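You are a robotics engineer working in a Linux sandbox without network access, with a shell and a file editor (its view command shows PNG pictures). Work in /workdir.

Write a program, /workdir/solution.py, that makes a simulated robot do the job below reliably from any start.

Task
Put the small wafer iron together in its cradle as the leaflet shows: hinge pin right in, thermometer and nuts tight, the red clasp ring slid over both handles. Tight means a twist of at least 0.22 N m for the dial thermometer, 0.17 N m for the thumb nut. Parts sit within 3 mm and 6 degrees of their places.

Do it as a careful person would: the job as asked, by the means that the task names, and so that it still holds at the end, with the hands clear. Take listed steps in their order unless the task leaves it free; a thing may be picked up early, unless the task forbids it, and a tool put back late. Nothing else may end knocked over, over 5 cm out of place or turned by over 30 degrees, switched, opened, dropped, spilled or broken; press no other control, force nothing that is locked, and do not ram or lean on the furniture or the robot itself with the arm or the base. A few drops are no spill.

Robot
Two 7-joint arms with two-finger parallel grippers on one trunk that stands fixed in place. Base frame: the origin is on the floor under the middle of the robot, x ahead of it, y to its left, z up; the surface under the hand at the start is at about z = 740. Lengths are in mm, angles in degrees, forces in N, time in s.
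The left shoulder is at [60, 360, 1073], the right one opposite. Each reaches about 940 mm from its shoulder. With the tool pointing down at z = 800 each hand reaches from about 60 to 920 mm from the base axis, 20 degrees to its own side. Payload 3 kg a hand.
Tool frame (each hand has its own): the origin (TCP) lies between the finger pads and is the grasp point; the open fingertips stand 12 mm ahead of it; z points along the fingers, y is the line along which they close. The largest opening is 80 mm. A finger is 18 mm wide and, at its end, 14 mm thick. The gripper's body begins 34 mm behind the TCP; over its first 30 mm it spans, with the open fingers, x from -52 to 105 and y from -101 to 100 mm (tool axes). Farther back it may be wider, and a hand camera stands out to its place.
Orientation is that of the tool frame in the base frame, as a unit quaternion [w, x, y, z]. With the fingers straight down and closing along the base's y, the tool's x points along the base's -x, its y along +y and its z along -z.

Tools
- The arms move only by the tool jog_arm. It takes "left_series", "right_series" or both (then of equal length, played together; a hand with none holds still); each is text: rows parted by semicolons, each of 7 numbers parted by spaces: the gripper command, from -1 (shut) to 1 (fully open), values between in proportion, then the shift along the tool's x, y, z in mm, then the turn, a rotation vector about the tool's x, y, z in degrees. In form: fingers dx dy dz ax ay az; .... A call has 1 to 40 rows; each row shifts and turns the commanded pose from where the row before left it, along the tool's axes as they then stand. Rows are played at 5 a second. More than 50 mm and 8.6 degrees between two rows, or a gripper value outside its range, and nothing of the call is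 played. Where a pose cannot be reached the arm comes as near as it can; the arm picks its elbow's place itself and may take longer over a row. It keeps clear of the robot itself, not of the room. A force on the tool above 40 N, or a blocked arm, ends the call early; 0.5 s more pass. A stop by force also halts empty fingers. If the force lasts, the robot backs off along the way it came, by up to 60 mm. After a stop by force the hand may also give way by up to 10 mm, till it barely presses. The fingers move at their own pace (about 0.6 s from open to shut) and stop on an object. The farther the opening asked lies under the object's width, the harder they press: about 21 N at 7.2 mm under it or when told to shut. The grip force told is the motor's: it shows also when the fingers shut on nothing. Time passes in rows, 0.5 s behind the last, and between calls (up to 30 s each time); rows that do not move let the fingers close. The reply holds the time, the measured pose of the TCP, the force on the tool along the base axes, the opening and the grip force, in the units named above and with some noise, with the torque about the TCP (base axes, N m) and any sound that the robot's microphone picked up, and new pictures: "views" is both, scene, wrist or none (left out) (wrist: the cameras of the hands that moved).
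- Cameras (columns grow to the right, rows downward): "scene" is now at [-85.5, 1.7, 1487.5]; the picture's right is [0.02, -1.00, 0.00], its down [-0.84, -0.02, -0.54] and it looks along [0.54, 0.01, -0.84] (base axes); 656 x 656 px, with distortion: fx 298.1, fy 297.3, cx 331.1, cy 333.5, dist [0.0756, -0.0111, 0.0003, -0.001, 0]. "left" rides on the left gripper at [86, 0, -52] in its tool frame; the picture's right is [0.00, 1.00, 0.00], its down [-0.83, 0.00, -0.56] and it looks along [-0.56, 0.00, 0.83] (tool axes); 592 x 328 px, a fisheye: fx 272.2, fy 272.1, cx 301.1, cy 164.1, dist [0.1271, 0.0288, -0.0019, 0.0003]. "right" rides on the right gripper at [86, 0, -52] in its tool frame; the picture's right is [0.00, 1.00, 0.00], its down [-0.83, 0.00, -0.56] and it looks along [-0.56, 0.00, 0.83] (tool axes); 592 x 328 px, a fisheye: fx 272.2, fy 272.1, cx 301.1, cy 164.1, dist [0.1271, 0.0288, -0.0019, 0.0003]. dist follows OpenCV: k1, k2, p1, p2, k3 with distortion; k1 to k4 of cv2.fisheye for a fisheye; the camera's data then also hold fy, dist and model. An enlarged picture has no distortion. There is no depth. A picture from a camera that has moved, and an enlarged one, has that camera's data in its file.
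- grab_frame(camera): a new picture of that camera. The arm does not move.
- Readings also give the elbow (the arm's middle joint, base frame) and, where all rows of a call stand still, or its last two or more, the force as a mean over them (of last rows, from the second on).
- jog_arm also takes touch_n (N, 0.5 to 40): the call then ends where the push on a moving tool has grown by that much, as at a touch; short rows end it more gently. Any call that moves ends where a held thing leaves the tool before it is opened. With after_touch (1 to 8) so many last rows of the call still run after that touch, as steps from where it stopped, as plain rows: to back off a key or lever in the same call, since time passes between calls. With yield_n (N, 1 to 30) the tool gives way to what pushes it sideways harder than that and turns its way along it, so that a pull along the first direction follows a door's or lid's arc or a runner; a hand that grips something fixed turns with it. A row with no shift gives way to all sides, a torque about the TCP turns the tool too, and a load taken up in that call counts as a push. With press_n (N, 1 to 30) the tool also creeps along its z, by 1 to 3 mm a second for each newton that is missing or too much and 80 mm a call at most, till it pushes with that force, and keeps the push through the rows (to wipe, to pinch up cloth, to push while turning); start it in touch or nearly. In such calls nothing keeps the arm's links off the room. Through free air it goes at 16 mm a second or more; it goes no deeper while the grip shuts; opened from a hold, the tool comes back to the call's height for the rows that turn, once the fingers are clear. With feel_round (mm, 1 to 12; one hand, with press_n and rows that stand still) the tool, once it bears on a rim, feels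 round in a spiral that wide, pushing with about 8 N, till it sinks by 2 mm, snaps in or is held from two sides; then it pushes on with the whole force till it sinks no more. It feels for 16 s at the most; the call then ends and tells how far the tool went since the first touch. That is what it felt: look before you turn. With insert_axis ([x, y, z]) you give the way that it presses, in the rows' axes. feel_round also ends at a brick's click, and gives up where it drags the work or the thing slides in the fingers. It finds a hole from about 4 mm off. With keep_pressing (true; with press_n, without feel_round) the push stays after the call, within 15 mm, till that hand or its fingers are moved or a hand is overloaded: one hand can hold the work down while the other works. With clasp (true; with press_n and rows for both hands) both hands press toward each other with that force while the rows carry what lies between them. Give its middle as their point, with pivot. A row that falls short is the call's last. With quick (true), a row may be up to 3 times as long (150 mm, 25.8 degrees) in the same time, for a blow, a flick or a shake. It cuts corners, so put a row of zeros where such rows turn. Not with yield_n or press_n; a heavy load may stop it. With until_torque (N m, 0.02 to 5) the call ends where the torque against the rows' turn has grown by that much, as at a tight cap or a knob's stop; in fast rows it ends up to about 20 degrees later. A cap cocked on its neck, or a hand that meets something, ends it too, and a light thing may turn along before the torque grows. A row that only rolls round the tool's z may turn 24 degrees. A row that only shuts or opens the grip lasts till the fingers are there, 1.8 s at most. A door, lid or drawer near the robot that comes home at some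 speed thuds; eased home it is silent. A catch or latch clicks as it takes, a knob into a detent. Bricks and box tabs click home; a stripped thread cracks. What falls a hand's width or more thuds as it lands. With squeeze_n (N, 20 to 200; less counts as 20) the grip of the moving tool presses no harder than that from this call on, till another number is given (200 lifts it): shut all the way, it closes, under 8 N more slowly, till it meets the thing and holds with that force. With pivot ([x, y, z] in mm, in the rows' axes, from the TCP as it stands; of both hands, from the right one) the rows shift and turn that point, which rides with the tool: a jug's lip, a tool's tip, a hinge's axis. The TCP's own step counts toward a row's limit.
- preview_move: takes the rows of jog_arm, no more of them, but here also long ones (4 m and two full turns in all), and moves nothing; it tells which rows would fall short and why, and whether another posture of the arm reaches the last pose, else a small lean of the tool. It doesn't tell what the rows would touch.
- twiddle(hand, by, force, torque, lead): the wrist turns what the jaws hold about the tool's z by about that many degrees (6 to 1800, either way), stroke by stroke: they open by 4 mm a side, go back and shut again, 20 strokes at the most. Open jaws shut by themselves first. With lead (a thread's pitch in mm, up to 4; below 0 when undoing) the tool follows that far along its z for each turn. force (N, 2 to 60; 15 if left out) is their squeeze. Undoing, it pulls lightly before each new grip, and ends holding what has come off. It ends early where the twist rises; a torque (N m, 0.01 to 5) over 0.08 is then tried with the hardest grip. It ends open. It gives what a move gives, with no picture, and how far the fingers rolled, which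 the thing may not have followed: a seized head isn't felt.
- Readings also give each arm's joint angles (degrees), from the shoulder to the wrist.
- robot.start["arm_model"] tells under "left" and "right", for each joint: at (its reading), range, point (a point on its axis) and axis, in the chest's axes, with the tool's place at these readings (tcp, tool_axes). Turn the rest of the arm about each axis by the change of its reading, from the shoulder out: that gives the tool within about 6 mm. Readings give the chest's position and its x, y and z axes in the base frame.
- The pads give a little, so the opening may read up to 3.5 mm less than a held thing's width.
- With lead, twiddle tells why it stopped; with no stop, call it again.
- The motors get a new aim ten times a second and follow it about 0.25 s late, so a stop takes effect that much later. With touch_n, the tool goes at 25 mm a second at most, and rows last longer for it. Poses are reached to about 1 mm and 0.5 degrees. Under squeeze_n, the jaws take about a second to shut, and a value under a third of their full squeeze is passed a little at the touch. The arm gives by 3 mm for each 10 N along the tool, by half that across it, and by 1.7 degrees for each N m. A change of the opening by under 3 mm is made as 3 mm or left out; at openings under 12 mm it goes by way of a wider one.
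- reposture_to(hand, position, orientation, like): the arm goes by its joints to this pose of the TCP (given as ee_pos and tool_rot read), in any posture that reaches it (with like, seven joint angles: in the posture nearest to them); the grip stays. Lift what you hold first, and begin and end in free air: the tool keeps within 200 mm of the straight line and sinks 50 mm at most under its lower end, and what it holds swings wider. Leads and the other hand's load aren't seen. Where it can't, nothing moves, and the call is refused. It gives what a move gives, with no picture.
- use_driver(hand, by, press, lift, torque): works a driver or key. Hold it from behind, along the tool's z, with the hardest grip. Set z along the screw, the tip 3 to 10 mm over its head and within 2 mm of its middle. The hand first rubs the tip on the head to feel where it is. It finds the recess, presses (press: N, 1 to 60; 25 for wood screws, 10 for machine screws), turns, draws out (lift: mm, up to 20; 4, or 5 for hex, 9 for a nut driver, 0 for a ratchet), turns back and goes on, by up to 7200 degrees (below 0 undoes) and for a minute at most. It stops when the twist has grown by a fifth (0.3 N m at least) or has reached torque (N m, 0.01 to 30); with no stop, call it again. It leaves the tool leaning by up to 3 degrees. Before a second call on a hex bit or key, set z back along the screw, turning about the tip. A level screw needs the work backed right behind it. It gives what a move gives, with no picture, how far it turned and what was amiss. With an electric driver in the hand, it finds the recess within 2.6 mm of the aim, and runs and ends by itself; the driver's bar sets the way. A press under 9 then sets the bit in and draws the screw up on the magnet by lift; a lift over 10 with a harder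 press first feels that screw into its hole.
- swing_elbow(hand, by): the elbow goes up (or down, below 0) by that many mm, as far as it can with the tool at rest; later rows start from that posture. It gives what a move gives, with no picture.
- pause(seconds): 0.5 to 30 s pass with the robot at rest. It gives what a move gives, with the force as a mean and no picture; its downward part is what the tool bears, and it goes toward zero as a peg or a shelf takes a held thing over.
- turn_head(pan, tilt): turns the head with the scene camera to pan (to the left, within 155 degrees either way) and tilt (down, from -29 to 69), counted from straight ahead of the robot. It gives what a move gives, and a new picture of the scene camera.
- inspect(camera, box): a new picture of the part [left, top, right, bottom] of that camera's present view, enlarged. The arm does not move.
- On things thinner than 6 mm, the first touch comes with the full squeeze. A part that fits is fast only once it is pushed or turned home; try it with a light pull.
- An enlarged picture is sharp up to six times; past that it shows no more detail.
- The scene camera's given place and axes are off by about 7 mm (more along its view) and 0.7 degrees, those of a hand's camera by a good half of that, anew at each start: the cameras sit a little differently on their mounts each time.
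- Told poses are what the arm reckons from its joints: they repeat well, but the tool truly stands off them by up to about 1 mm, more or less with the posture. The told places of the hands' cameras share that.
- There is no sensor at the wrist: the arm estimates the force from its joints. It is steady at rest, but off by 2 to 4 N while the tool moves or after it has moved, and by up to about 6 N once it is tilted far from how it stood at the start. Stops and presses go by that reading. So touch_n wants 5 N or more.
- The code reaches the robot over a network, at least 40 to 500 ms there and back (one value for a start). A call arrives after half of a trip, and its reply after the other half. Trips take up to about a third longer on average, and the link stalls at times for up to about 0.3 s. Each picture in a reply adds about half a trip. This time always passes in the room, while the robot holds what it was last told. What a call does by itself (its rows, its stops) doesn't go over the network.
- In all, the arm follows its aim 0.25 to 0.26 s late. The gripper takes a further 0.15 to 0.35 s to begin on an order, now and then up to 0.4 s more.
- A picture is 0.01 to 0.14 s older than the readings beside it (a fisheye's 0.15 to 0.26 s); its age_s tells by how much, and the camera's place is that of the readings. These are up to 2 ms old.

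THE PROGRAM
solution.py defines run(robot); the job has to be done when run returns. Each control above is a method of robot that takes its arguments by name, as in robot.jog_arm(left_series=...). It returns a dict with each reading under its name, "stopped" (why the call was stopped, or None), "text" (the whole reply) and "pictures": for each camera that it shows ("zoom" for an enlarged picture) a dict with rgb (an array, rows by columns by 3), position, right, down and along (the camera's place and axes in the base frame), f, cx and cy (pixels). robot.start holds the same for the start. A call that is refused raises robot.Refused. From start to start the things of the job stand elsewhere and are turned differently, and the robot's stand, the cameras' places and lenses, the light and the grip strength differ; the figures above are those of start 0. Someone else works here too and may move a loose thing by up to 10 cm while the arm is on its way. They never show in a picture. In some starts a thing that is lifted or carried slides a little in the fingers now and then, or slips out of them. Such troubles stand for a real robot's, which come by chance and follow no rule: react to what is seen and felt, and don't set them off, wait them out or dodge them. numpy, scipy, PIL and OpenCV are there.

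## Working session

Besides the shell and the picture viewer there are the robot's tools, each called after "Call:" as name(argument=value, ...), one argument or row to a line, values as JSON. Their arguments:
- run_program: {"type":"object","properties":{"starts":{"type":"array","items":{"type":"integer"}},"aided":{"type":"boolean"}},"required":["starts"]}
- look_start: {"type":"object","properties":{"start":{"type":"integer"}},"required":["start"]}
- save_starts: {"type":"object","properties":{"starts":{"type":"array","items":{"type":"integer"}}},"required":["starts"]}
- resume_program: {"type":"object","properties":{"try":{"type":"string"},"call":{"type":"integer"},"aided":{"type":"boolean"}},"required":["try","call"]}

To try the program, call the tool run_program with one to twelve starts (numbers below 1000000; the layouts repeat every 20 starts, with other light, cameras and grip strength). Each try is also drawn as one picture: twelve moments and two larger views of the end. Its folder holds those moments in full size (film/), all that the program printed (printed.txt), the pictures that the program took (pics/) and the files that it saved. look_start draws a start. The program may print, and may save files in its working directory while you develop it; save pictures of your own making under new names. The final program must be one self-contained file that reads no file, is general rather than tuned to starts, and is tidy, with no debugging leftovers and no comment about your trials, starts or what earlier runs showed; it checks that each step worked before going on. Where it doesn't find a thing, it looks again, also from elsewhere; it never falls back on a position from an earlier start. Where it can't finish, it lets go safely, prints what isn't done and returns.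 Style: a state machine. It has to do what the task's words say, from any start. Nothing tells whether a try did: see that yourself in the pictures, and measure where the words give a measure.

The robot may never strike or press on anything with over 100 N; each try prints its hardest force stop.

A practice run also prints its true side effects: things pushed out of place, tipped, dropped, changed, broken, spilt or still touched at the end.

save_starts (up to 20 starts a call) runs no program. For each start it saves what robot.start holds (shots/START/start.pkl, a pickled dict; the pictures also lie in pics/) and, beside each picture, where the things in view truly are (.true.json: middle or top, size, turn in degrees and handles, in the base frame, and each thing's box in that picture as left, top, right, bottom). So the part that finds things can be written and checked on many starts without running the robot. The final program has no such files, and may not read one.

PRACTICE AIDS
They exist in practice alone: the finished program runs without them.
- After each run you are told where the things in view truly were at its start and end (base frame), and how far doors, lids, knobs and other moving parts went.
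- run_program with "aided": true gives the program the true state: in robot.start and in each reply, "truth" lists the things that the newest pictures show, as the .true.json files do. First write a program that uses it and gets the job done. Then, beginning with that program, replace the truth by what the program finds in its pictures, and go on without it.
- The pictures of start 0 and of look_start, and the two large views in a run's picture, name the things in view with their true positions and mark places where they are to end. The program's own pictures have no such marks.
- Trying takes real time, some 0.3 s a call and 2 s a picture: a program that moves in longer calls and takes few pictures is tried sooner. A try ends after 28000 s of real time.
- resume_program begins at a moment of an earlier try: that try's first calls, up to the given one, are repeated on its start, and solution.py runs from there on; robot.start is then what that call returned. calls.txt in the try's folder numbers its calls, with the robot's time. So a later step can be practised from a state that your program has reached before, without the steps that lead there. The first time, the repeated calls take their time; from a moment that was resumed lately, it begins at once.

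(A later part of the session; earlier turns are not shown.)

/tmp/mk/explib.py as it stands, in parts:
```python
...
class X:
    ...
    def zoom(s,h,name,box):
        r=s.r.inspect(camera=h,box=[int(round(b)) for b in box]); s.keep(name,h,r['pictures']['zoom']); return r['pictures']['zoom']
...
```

Call:
run_program(
  starts=[154,158,162,165,166,167,169,171],
)

```text
start 154: the program ran to its end; ended at 1201 s after 442 calls; force stops 0; side effects: none; picture: runs/057_start154/film.png
truly, at the start (base frame, mm): upper baking plate middle [413.0, 116.0, 766.0], turned 93.0 degrees; hinge pin middle [449.0, -315.0, 756.0], turned -89.0 degrees; heat cover middle [651.0, 149.0, 751.0], turned 147.0 degrees; handle grip middle [705.0, -429.0, 747.0], turned -11.0 degrees; clasp ring middle [384.0, -462.0, 762.0], turned -75.0 degrees; heat spacer middle [539.0, -160.0, 745.0], turned 102.0 degrees; heat spacer middle [528.0, -457.0, 753.0], turned -46.0 degrees; dial thermometer middle [637.0, -345.0, 752.0], turned 111.0 degrees; thumb nut middle [493.0, -368.0, 754.0], turned -76.0 degrees; thumb nut middle [473.0, -473.0, 754.0], turned -111.0 degrees; small iron lower half middle [642.0, -105.0, 779.0], turned -90.0 degrees; leaflet middle [915.0, -112.0, 873.0], turned -85.0 degrees; iron parts board middle [453.0, -380.0, 746.0], turned -89.0 degrees; take-home box lid flap middle [552.0, -722.0, 741.0], turned to 0.0 degrees (shut 90.0, open 0.0)
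truly, at the end (base frame, mm): upper baking plate middle [642.0, -105.0, 801.0], turned -90.0 degrees; hinge pin middle [636.0, 71.0, 784.0], turned -91.0 degrees; heat cover middle [643.0, -23.0, 799.0], turned 133.0 degrees; handle grip middle [642.0, -198.0, 805.0], turned 90.0 degrees; clasp ring middle [642.0, -265.0, 778.0], turned -90.0 degrees; heat spacer middle [642.0, -168.0, 793.0], turned 119.0 degrees; heat spacer middle [642.0, -228.0, 793.0], turned -16.0 degrees; dial thermometer middle [642.0, -23.0, 822.0], turned 120.0 degrees; thumb nut middle [642.0, -168.0, 818.0], turned -74.0 degrees; thumb nut middle [642.0, -228.0, 818.0], turned -98.0 degrees; gas knob middle [421.0, 535.0, 768.0], turned -90.0 degrees; take-home box left lid wing middle [449.0, -817.0, 741.0], turned to 0.0 degrees (shut 90.0, open 0.0); knob rest middle [427.0, 535.0, 746.0], turned -90.0 degrees; take-home box lid flap middle [552.0, -722.0, 741.0], turned to 0.0 degrees (shut 90.0, open 0.0); burner cup middle [517.0, 505.0, 766.0], turned -90.0 degrees; take-home box left back ear middle [439.0, -924.0, 741.0], turned to 0.0 degrees (shut 90.0, open 0.0)
truly, parts that move: take-home box lid flap turns from 90 (shut) to 0 (open) degrees: 0 at the start, 0 to 0 on the way, 0 at the end; take-home box left lid wing turns from 90 (shut) to 0 (open) degrees: 0 at the start, 0 to 0 on the way, 0 at the end; take-home box left back ear turns from 90 (shut) to 0 (open) degrees: 0 at the start, 0 to 0 on the way, 0 at the end; take-home box lid turns from 90 (shut) to 0 (open) degrees: 0 at the start, 0 to 0 on the way, 0 at the end
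carry: the part has slipped out of its hold
The wafer iron is put together.

start 158: the program ran to its end; ended at 1287 s after 461 calls; force stops 0; side effects: none; picture: runs/057_start158/film.png
truly, at the start (base frame, mm): upper baking plate middle [470.0, 193.0, 766.0], turned -90.0 degrees; hinge pin middle [455.0, -118.0, 756.0], turned -88.0 degrees; heat cover middle [751.0, 359.0, 751.0], turned 88.0 degrees; handle grip middle [642.0, -311.0, 747.0], turned -22.0 degrees; clasp ring middle [388.0, -347.0, 754.0], turned -48.0 degrees; heat spacer middle [714.0, -11.0, 745.0], turned -10.0 degrees; heat spacer middle [370.0, 165.0, 745.0], turned 21.0 degrees; dial thermometer middle [711.0, -188.0, 752.0], turned 102.0 degrees; thumb nut middle [490.0, -187.0, 754.0], turned -88.0 degrees; thumb nut middle [509.0, -223.0, 754.0], turned -177.0 degrees; iron parts board middle [460.0, -183.0, 746.0], turned -88.0 degrees; small iron lower half middle [642.0, 45.0, 779.0], turned -90.0 degrees
truly, at the end (base frame, mm): upper baking plate middle [642.0, 45.0, 801.0], turned -90.0 degrees; hinge pin middle [636.0, 221.0, 784.0], turned 89.0 degrees; heat cover middle [642.0, 127.0, 799.0], turned 72.0 degrees; handle grip middle [641.0, -48.0, 805.0], turned 89.0 degrees; clasp ring middle [640.0, -115.0, 778.0], turned -91.0 degrees; heat spacer middle [642.0, -17.0, 793.0], turned -73.0 degrees; heat spacer middle [641.0, -78.0, 793.0], turned 0.0 degrees; dial thermometer middle [642.0, 127.0, 822.0], turned 108.0 degrees; thumb nut middle [641.0, -78.0, 818.0], turned -88.0 degrees; thumb nut middle [641.0, -18.0, 818.0], turned 168.0 degrees; gas knob middle [421.0, 685.0, 768.0], turned -90.0 degrees; knob rest middle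 [427.0, 685.0, 746.0], turned -90.0 degrees; take-home box left lid wing middle [449.0, -667.0, 741.0], turned to 0.0 degrees (shut 90.0, open 0.0); take-home box left back ear middle [439.0, -774.0, 741.0], turned to 0.0 degrees (shut 90.0, open 0.0); burner cup middle [517.0, 655.0, 766.0], turned -90.0 degrees; burner cap middle [462.0, 585.0, 748.0], turned -90.0 degrees
truly, parts that move: take-home box left lid wing turns from 90 (shut) to 0 (open) degrees: 0 at the start, 0 to 0 on the way, 0 at the end; take-home box left back ear turns from 90 (shut) to 0 (open) degrees: 0 at the start, 0 to 0 on the way, 0 at the end; take-home box left side turns from 90 (shut) to 0 (open) degrees: 0 at the start, 0 to 0 on the way, 0 at the end; take-home box lid turns from 90 (shut) to 0 (open) degrees: 0 at the start, 0 to 0 on the way, 0 at the end; take-home box back wall turns from 90 (shut) to 0 (open) degrees: -0 at the start, -0 to -0 on the way, -0 at the end; take-home box lid flap turns from 90 (shut) to 0 (open) degrees: 0 at the start, 0 to 0 on the way, 0 at the end; take-home box right lid wing turns from 90 (shut) to 0 (open) degrees: 0 at the start, 0 to 0 on the way, 0 at the end
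grasp: the hinge pin has been moved
grasp: the part has slipped out of its hold
push: the handle grip stuck 4 mm short
The wafer iron is put together.

start 162: the program ran to its end; ended at 1150 s after 410 calls; force stops 0; side effects: none; picture: runs/057_start162/film.png
truly, at the start (base frame, mm): upper baking plate middle [402.0, 94.0, 766.0], turned -93.0 degrees; hinge pin middle [412.0, -226.0, 756.0], turned -88.0 degrees; heat cover middle [599.0, 321.0, 751.0], turned 147.0 degrees; handle grip middle [574.0, -353.0, 747.0], turned -82.0 degrees; clasp ring middle [431.0, -516.0, 754.0], turned 176.0 degrees; heat spacer middle [437.0, -149.0, 745.0], turned -87.0 degrees; heat spacer middle [339.0, -385.0, 749.0], turned -157.0 degrees; dial thermometer middle [689.0, -359.0, 752.0], turned 32.0 degrees; thumb nut middle [455.0, -267.0, 754.0], turned -12.0 degrees; thumb nut middle [518.0, -489.0, 746.0], turned 9.0 degrees; iron parts board middle [417.0, -291.0, 746.0], turned -88.0 degrees; leaflet middle [851.0, 46.0, 873.0], turned -82.0 degrees; small iron lower half middle [592.0, -55.0, 779.0], turned -90.0 degrees; take-home box lid flap middle [502.0, -672.0, 741.0], turned to 0.0 degrees (shut 90.0, open 0.0)
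truly, at the end (base frame, mm): upper baking plate middle [591.0, -55.0, 801.0], turned -90.0 degrees; hinge pin middle [586.0, 121.0, 784.0], turned -90.0 degrees; heat cover middle [592.0, 27.0, 799.0], turned 116.0 degrees; handle grip middle [592.0, -147.0, 805.0], turned -90.0 degrees; clasp ring middle [592.0, -215.0, 778.0], turned -90.0 degrees; heat spacer middle [591.0, -117.0, 793.0], turned -70.0 degrees; dial thermometer middle [591.0, 28.0, 822.0], turned 43.0 degrees; thumb nut middle [592.0, -177.0, 818.0], turned -14.0 degrees; thumb nut middle [592.0, -117.0, 818.0], turned 35.0 degrees; gas knob middle [371.0, 585.0, 768.0], turned -90.0 degrees; take-home box left lid wing middle [399.0, -767.0, 741.0], turned to 0.0 degrees (shut 90.0, open 0.0); knob rest middle [377.0, 585.0, 746.0], turned -90.0 degrees; burner cup middle [467.0, 555.0, 766.0], turned -90.0 degrees; take-home box left back ear middle [389.0, -874.0, 741.0], turned to 0.0 degrees (shut 90.0, open 0.0); take-home box lid flap middle [502.0, -672.0, 741.0], turned to 0.0 degrees (shut 90.0, open 0.0); take-home box lid middle [502.0, -770.0, 741.0], turned to 0.0 degrees (shut 90.0, open 0.0)
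truly, parts that move: take-home box lid flap turns from 90 (shut) to 0 (open) degrees: 0 at the start, 0 to 0 on the way, 0 at the end; take-home box left lid wing turns from 90 (shut) to 0 (open) degrees: 0 at the start, 0 to 0 on the way, 0 at the end; take-home box left back ear turns from 90 (shut) to 0 (open) degrees: 0 at the start, 0 to 0 on the way, 0 at the end; take-home box lid turns from 90 (shut) to 0 (open) degrees: 0 at the start, 0 to 0 on the way, 0 at the end; take-home box back wall turns from 90 (shut) to 0 (open) degrees: -0 at the start, -0 to -0 on the way, -0 at the end; take-home box right lid wing turns from 90 (shut) to 0 (open) degrees: 0 at the start, 0 to 0 on the way, 0 at the end
The wafer iron is put together.

start 165: the program ran to its end; ended at 1364 s after 469 calls; force stops 0; side effects: none; picture: runs/057_start165/film.png
truly, at the start (base frame, mm): upper baking plate middle [485.0, 297.0, 766.0], turned 101.0 degrees; hinge pin middle [503.0, -160.0, 756.0], turned -90.0 degrees; heat cover middle [715.0, 232.0, 751.0], turned 63.0 degrees; handle grip middle [534.0, 15.0, 747.0], turned -76.0 degrees; clasp ring middle [609.0, -412.0, 754.0], turned 130.0 degrees; heat spacer middle [799.0, -258.0, 745.0], turned -61.0 degrees; heat spacer middle [488.0, -374.0, 745.0], turned 83.0 degrees; dial thermometer middle [730.0, -277.0, 752.0], turned -58.0 degrees; thumb nut middle [535.0, -230.0, 754.0], turned -90.0 degrees; thumb nut middle [537.0, -311.0, 754.0], turned -132.0 degrees; iron parts board middle [506.0, -225.0, 746.0], turned -90.0 degrees; small iron lower half middle [692.0, -5.0, 779.0], turned -90.0 degrees
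truly, at the end (base frame, mm): upper baking plate middle [692.0, -5.0, 801.0], turned -90.0 degrees; hinge pin middle [687.0, 171.0, 784.0], turned -91.0 degrees; heat cover middle [693.0, 76.0, 799.0], turned 48.0 degrees; handle grip middle [691.0, -98.0, 805.0], turned -91.0 degrees; clasp ring middle [691.0, -166.0, 778.0], turned -91.0 degrees; heat spacer middle [692.0, -68.0, 793.0], turned -46.0 degrees; heat spacer middle [691.0, -128.0, 793.0], turned 97.0 degrees; dial thermometer middle [693.0, 77.0, 822.0], turned -44.0 degrees; thumb nut middle [692.0, -68.0, 818.0], turned -91.0 degrees; thumb nut middle [691.0, -128.0, 818.0], turned -134.0 degrees; gas knob middle [471.0, 635.0, 768.0], turned -90.0 degrees; knob rest middle [477.0, 635.0, 746.0], turned -90.0 degrees; take-home box left lid wing middle [499.0, -717.0, 741.0], turned to 0.0 degrees (shut 90.0, open 0.0); take-home box left back ear middle [489.0, -824.0, 741.0], turned to 0.0 degrees (shut 90.0, open 0.0); burner cup middle [567.0, 605.0, 766.0], turned -90.0 degrees; burner cap middle [512.0, 535.0, 748.0], turned -90.0 degrees
truly, parts that move: take-home box left lid wing turns from 90 (shut) to 0 (open) degrees: 0 at the start, 0 to 0 on the way, 0 at the end; take-home box left back ear turns from 90 (shut) to 0 (open) degrees: 0 at the start, 0 to 0 on the way, 0 at the end; take-home box left side turns from 90 (shut) to 0 (open) degrees: 0 at the start, 0 to 0 on the way, 0 at the end; take-home box lid turns from 90 (shut) to 0 (open) degrees: 0 at the start, 0 to 0 on the way, 0 at the end; take-home box lid flap turns from 90 (shut) to 0 (open) degrees: 0 at the start, 0 to 0 on the way, 0 at the end; take-home box right lid wing turns from 90 (shut) to 0 (open) degrees: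 0 at the start, 0 to 0 on the way, 0 at the end
carry: the part has slipped out of its hold
The wafer iron is put together.

start 166: the program ran to its end; ended at 1165 s after 437 calls; force stops 0; side effects: none; picture: runs/057_start166/film.png
truly, at the start (base frame, mm): upper baking plate middle [550.0, 193.0, 766.0], turned -91.0 degrees; hinge pin middle [550.0, -89.0, 756.0], turned -87.0 degrees; heat cover middle [777.0, 365.0, 751.0], turned 88.0 degrees; handle grip middle [908.0, -318.0, 747.0], turned 31.0 degrees; clasp ring middle [698.0, -252.0, 754.0], turned -142.0 degrees; heat spacer middle [665.0, -185.0, 745.0], turned 122.0 degrees; heat spacer middle [586.0, -322.0, 745.0], turned -111.0 degrees; dial thermometer middle [801.0, -189.0, 752.0], turned -107.0 degrees; thumb nut middle [611.0, -153.0, 754.0], turned 41.0 degrees; thumb nut middle [606.0, -261.0, 752.0], turned 77.0 degrees; iron parts board middle [556.0, -154.0, 746.0], turned -87.0 degrees; small iron lower half middle [742.0, 45.0, 779.0], turned -90.0 degrees
truly, at the end (base frame, mm): upper baking plate middle [742.0, 45.0, 801.0], turned -90.0 degrees; hinge pin middle [736.0, 221.0, 784.0], turned -92.0 degrees; heat cover middle [742.0, 127.0, 799.0], turned 73.0 degrees; handle grip middle [742.0, -48.0, 805.0], turned 89.0 degrees; clasp ring middle [741.0, -115.0, 778.0], turned -91.0 degrees; heat spacer middle [742.0, -17.0, 793.0], turned 166.0 degrees; heat spacer middle [741.0, -78.0, 793.0], turned -78.0 degrees; dial thermometer middle [742.0, 127.0, 822.0], turned -99.0 degrees; thumb nut middle [742.0, -18.0, 818.0], turned 41.0 degrees; thumb nut middle [742.0, -78.0, 818.0], turned -132.0 degrees; gas knob middle [521.0,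 685.0, 768.0], turned -90.0 degrees; knob rest middle [527.0, 685.0, 746.0], turned -90.0 degrees; take-home box left back ear middle [539.0, -774.0, 741.0], turned to 0.0 degrees (shut 90.0, open 0.0); take-home box left lid wing middle [549.0, -667.0, 741.0], turned to 0.0 degrees (shut 90.0, open 0.0); burner cap middle [562.0, 585.0, 748.0], turned -90.0 degrees; burner cup middle [617.0, 655.0, 766.0], turned -90.0 degrees
truly, parts that move: take-home box left back ear turns from 90 (shut) to 0 (open) degrees: 0 at the start, 0 to 0 on the way, 0 at the end; take-home box left lid wing turns from 90 (shut) to 0 (open) degrees: 0 at the start, 0 to 0 on the way, 0 at the end; take-home box left side turns from 90 (shut) to 0 (open) degrees: 0 at the start, 0 to 0 on the way, 0 at the end; take-home box lid flap turns from 90 (shut) to 0 (open) degrees: 0 at the start, 0 to 0 on the way, 0 at the end; take-home box lid turns from 90 (shut) to 0 (open) degrees: 0 at the start, 0 to 0 on the way, 0 at the end; take-home box right lid wing turns from 90 (shut) to 0 (open) degrees: 0 at the start, 0 to 0 on the way, 0 at the end
The wafer iron is put together.

start 167: the program ran to its end; ended at 1296 s after 440 calls; force stops 0; side effects: none; picture: runs/057_start167/film.png
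truly, at the start (base frame, mm): upper baking plate middle [542.0, 263.0, 766.0], turned 101.0 degrees; hinge pin middle [563.0, -173.0, 756.0], turned -95.0 degrees; heat cover middle [741.0, 373.0, 751.0], turned -174.0 degrees; handle grip middle [723.0, -335.0, 747.0], turned -68.0 degrees; clasp ring middle [588.0, -422.0, 754.0], turned 125.0 degrees; heat spacer middle [484.0, -259.0, 753.0], turned -162.0 degrees; heat spacer middle [605.0, 8.0, 745.0], turned -14.0 degrees; dial thermometer middle [853.0, -283.0, 752.0], turned -124.0 degrees; thumb nut middle [568.0, -273.0, 754.0], turned 35.0 degrees; thumb nut middle [635.0, -390.0, 746.0], turned -162.0 degrees; iron parts board middle [560.0, -238.0, 746.0], turned -95.0 degrees; small iron lower half middle [742.0, -5.0, 779.0], turned -90.0 degrees; burner cap middle [562.0, 535.0, 748.0], turned -90.0 degrees; pan support middle [692.0, 577.0, 775.0], turned -90.0 degrees; pan support middle [732.0, 577.0, 775.0], turned -90.0 degrees; pan support middle [772.0, 577.0, 775.0], turned -90.0 degrees
truly, at the end (base frame, mm): upper baking plate middle [742.0, -5.0, 801.0], turned -90.0 degrees; hinge pin middle [736.0, 171.0, 784.0], turned -91.0 degrees; heat cover middle [742.0, 76.0, 799.0], turned 155.0 degrees; handle grip middle [742.0, -98.0, 805.0], turned -89.0 degrees; clasp ring middle [741.0, -165.0, 778.0], turned 90.0 degrees; heat spacer middle [741.0, -68.0, 793.0], turned -162.0 degrees; heat spacer middle [742.0, -129.0, 793.0], turned -29.0 degrees; dial thermometer middle [742.0, 77.0, 822.0], turned -68.0 degrees; thumb nut middle [741.0, -128.0, 818.0], turned 17.0 degrees; thumb nut middle [742.0, -68.0, 818.0], turned -148.0 degrees; gas knob middle [521.0, 635.0, 768.0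], turned -90.0 degrees; knob rest middle [527.0, 635.0, 746.0], turned -90.0 degrees; take-home box left lid wing middle [549.0, -717.0, 741.0], turned to 0.0 degrees (shut 90.0, open 0.0); take-home box left back ear middle [539.0, -824.0, 741.0], turned to 0.0 degrees (shut 90.0, open 0.0); burner cap middle [562.0, 535.0, 748.0], turned -90.0 degrees; burner cup middle [617.0, 605.0, 766.0], turned -90.0 degrees
truly, parts that move: take-home box left lid wing turns from 90 (shut) to 0 (open) degrees: 0 at the start, 0 to 0 on the way, 0 at the end; take-home box left back ear turns from 90 (shut) to 0 (open) degrees: 0 at the start, 0 to 0 on the way, 0 at the end; take-home box lid flap turns from 90 (shut) to 0 (open) degrees: 0 at the start, 0 to 0 on the way, 0 at the end; take-home box lid turns from 90 (shut) to 0 (open) degrees: 0 at the start, 0 to 0 on the way, 0 at the end; take-home box right lid wing turns from 90 (shut) to 0 (open) degrees: 0 at the start, 0 to 0 on the way, 0 at the end
The wafer iron is put together.

start 169: the program ran to its end; ended at 1270 s after 418 calls; force stops 0; side effects: none; picture: runs/057_start169/film.png
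truly, at the start (base frame, mm): upper baking plate middle [459.0, 324.0, 766.0], turned -95.0 degrees; hinge pin middle [446.0, -75.0, 756.0], turned -87.0 degrees; heat cover middle [664.0, 363.0, 751.0], turned 90.0 degrees; handle grip middle [760.0, -276.0, 747.0], turned 114.0 degrees; clasp ring middle [545.0, -365.0, 754.0], turned -32.0 degrees; heat spacer middle [670.0, -107.0, 745.0], turned 171.0 degrees; heat spacer middle [421.0, 61.0, 745.0], turned -75.0 degrees; dial thermometer middle [735.0, -159.0, 752.0], turned 90.0 degrees; thumb nut middle [471.0, -160.0, 754.0], turned 105.0 degrees; thumb nut middle [514.0, -201.0, 754.0], turned -75.0 degrees; small iron lower half middle [642.0, 95.0, 779.0], turned -90.0 degrees; iron parts board middle [452.0, -140.0, 746.0], turned -87.0 degrees
truly, at the end (base frame, mm): upper baking plate middle [641.0, 95.0, 801.0], turned -90.0 degrees; hinge pin middle [636.0, 271.0, 784.0], turned -91.0 degrees; heat cover middle [641.0, 176.0, 799.0], turned 74.0 degrees; handle grip middle [641.0, 2.0, 805.0], turned 90.0 degrees; clasp ring middle [642.0, -66.0, 778.0], turned 90.0 degrees; heat spacer middle [641.0, 32.0, 793.0], turned -60.0 degrees; dial thermometer middle [641.0, 177.0, 822.0], turned 24.0 degrees; thumb nut middle [641.0, 32.0, 818.0], turned 92.0 degrees; thumb nut middle [641.0, -28.0, 818.0], turned -90.0 degrees; gas knob middle [421.0, 735.0, 768.0], turned -90.0 degrees; knob rest middle [427.0, 735.0, 746.0], turned -90.0 degrees; take-home box left back ear middle [439.0, -724.0, 741.0], turned to 0.0 degrees (shut 90.0, open 0.0); burner cap middle [462.0, 635.0, 748.0], turned -90.0 degrees; take-home box left lid wing middle [449.0, -617.0, 741.0], turned to 0.0 degrees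 (shut 90.0, open 0.0); burner cup middle [517.0, 705.0, 766.0], turned -90.0 degrees; take-home box left side middle [439.0, -832.0, 741.0], turned to 0.0 degrees (shut 90.0, open 0.0)
truly, parts that move: take-home box left back ear turns from 90 (shut) to 0 (open) degrees: 0 at the start, 0 to 0 on the way, 0 at the end; take-home box left lid wing turns from 90 (shut) to 0 (open) degrees: 0 at the start, 0 to 0 on the way, 0 at the end; take-home box left side turns from 90 (shut) to 0 (open) degrees: 0 at the start, 0 to 0 on the way, 0 at the end; take-home box back wall turns from 90 (shut) to 0 (open) degrees: -0 at the start, -0 to -0 on the way, -0 at the end; take-home box lid turns from 90 (shut) to 0 (open) degrees: 0 at the start, 0 to 0 on the way, 0 at the end; take-home box lid flap turns from 90 (shut) to 0 (open) degrees: 0 at the start, 0 to 0 on the way, 0 at the end; take-home box right lid wing turns from 90 (shut) to 0 (open) degrees: 0 at the start, 0 to 0 on the way, 0 at the end
grasp: the thumb nut has been moved
The wafer iron is put together.

start 171: the program ran to its end; ended at 1588 s after 541 calls; force stops 0; side effects: none; picture: runs/057_start171/film.png
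truly, at the start (base frame, mm): upper baking plate middle [524.0, -24.0, 766.0], turned 100.0 degrees; hinge pin middle [561.0, -317.0, 756.0], turned -92.0 degrees; heat cover middle [851.0, 227.0, 751.0], turned 51.0 degrees; handle grip middle [693.0, -384.0, 747.0], turned 93.0 degrees; clasp ring middle [458.0, -428.0, 747.0], turned 167.0 degrees; heat spacer middle [805.0, -155.0, 745.0], turned 174.0 degrees; heat spacer middle [792.0, -237.0, 745.0], turned 108.0 degrees; dial thermometer middle [765.0, -408.0, 752.0], turned 151.0 degrees; thumb nut middle [606.0, -420.0, 754.0], turned 35.0 degrees; thumb nut middle [556.0, -491.0, 752.0], turned 94.0 degrees; iron parts board middle [562.0, -382.0, 746.0], turned -92.0 degrees; small iron lower half middle [742.0, -105.0, 779.0], turned -90.0 degrees; take-home box lid flap middle [652.0, -722.0, 741.0], turned to 0.0 degrees (shut 90.0, open 0.0)
truly, at the end (base frame, mm): upper baking plate middle [743.0, -107.0, 801.0], turned -90.0 degrees; hinge pin middle [739.0, 69.0, 784.0], turned -91.0 degrees; heat cover middle [743.0, -24.0, 799.0], turned 20.0 degrees; handle grip middle [743.0, -200.0, 805.0], turned 90.0 degrees; clasp ring middle [741.0, -267.0, 778.0], turned -91.0 degrees; heat spacer middle [742.0, -229.0, 793.0], turned 151.0 degrees; heat spacer middle [742.0, -169.0, 793.0], turned 152.0 degrees; dial thermometer middle [743.0, -25.0, 822.0], turned 158.0 degrees; thumb nut middle [742.0, -170.0, 818.0], turned 35.0 degrees; thumb nut middle [742.0, -230.0, 818.0], turned -130.0 degrees; gas knob middle [521.0, 535.0, 768.0], turned -90.0 degrees; take-home box left lid wing middle [549.0, -817.0, 741.0], turned to 0.0 degrees (shut 90.0, open 0.0); knob rest middle [527.0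, 535.0, 746.0], turned -90.0 degrees; take-home box left back ear middle [539.0, -924.0, 741.0], turned to 0.0 degrees (shut 90.0, open 0.0)
truly, parts that move: take-home box lid flap turns from 90 (shut) to 0 (open) degrees: 0 at the start, 0 to 0 on the way, 0 at the end; take-home box left lid wing turns from 90 (shut) to 0 (open) degrees: 0 at the start, 0 to 0 on the way, 0 at the end; take-home box left back ear turns from 90 (shut) to 0 (open) degrees: 0 at the start, 0 to 0 on the way, 0 at the end; take-home box right lid wing turns from 90 (shut) to 0 (open) degrees: 0 at the start, 0 to 0 on the way, 0 at the end; take-home box lid turns from 90 (shut) to 0 (open) degrees: 0 at the start, 0 to 0 on the way, 0 at the end
grasp: the hinge pin has been moved
carry: the right arm did not get through: there is no free way
grasp: the right arm did not get through: there is no free way
The wafer iron is put together.
```

```bash
cd /workdir; python3 - <<'E'
import os,glob,cv2,numpy as np
def tile(f,label,s):
    im=cv2.imread(f); im=(255*(im/255.)**0.7).astype(np.uint8); im=cv2.resize(im,(s,s),interpolation=cv2.INTER_AREA)
    cv2.putText(im,label,(3,16),0,0.55,(0,0,0),3); cv2.putText(im,label,(3,16),0,0.55,(255,255,255),1); return im
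runs=sorted(glob.glob('runs/056_*'))+sorted(glob.glob('runs/057_*'))
t=[tile(sorted(glob.glob(r+'/pics/*zoom.png'))[-1],r[-3:],256) for r in runs]
cv2.imwrite('/tmp/last20.png',np.vstack([np.hstack(t[i:i+5]) for i in range(0,20,5)]))
rows=[]
for r in ('runs/057_start162','runs/057_start169'):
    fs=sorted(glob.glob(r+'/pics/*zoom.png'))[-42:]
    t=[tile(f,r[-3:]+':'+os.path.basename(f)[:3],183) for f in fs]
    rows+= [np.hstack(t[i:i+7]) for i in range(0,28,7)]
cv2.imwrite('/tmp/sp.png',np.vstack(rows))
E
cmp solution.py runs/057_start171/solution.py && cmp solution.py runs/056_start140/solution.py && echo same file; grep -c "" solution.py; grep -n "open(\|truth\|pickle\|import os" solution.py; grep -l "slipped" runs/05[67]_*/printed.txt | wc -l; cat runs/05[67]_*/printed.txt | sort | uniq -c
```

```text
same file
1894
6
     20 The wafer iron is put together.
      6 carry: the part has slipped out of its hold
      1 carry: the right arm did not get through: there is no free way
      3 grasp: the hinge pin has been moved
      2 grasp: the part has slipped out of its hold
      3 grasp: the right arm did not get through: there is no free way
      1 grasp: the spacer has been moved
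      1 grasp: the thermometer has been moved
      3 grasp: the thumb nut has been moved
      1 measure: the right arm did not get through: there is no free way
      1 push: the handle grip stuck 4 mm short
      1 push: the hinge pin stuck 50 mm short
```

View /tmp/last20.png

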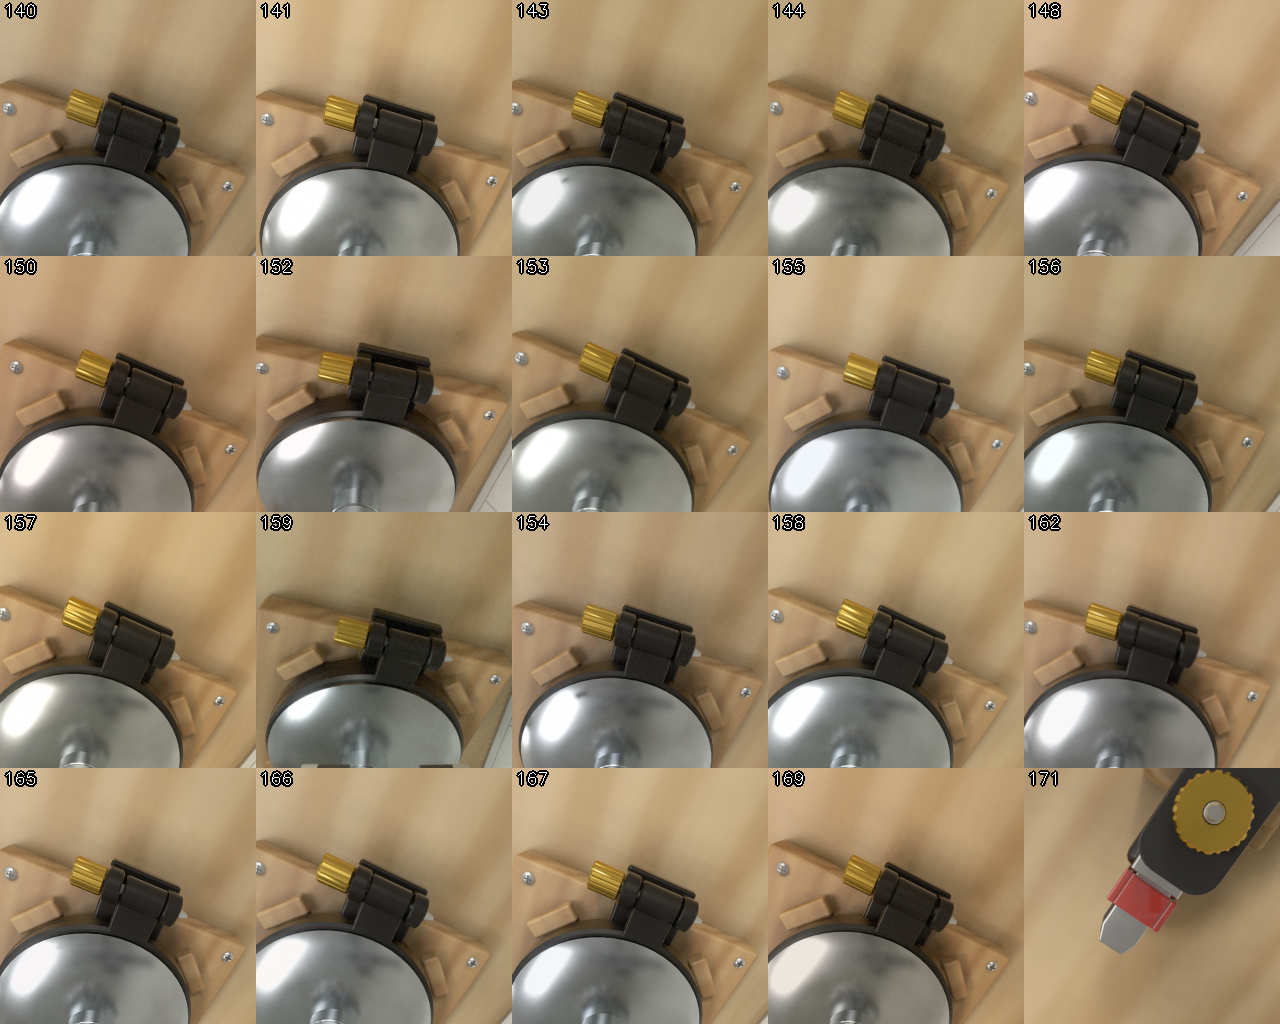

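View /tmp/sp.png

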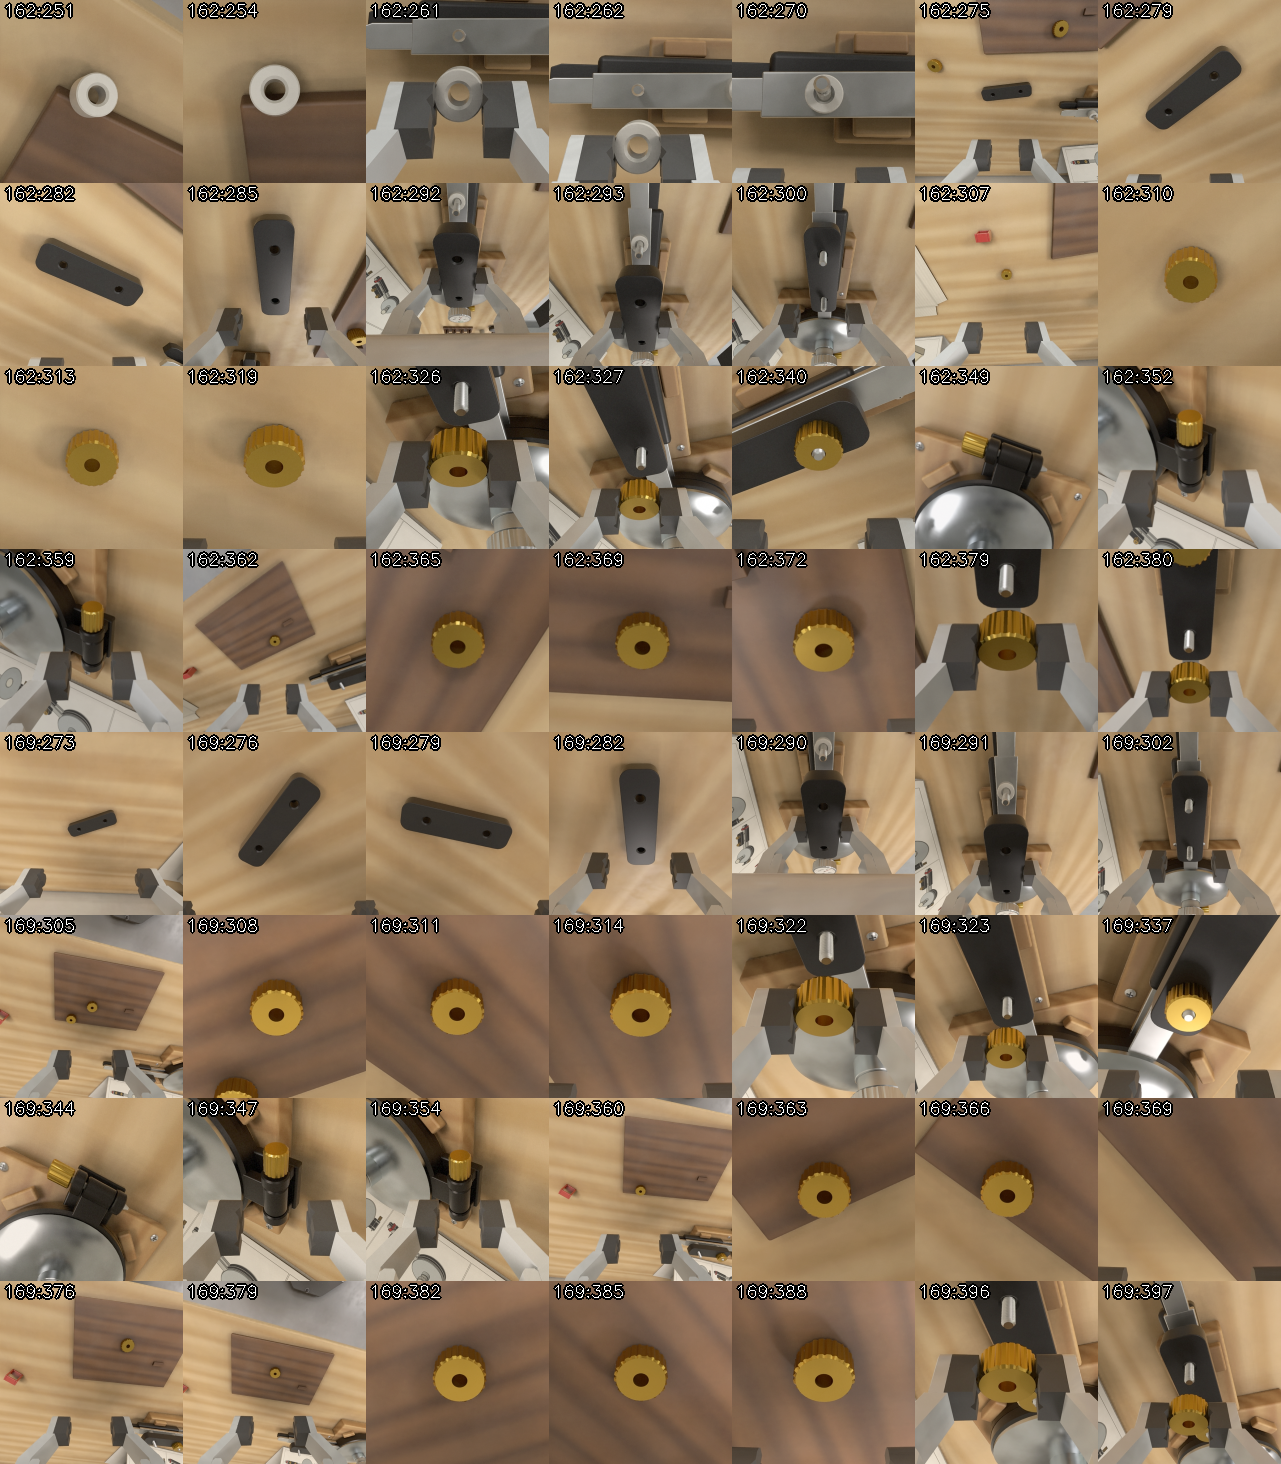

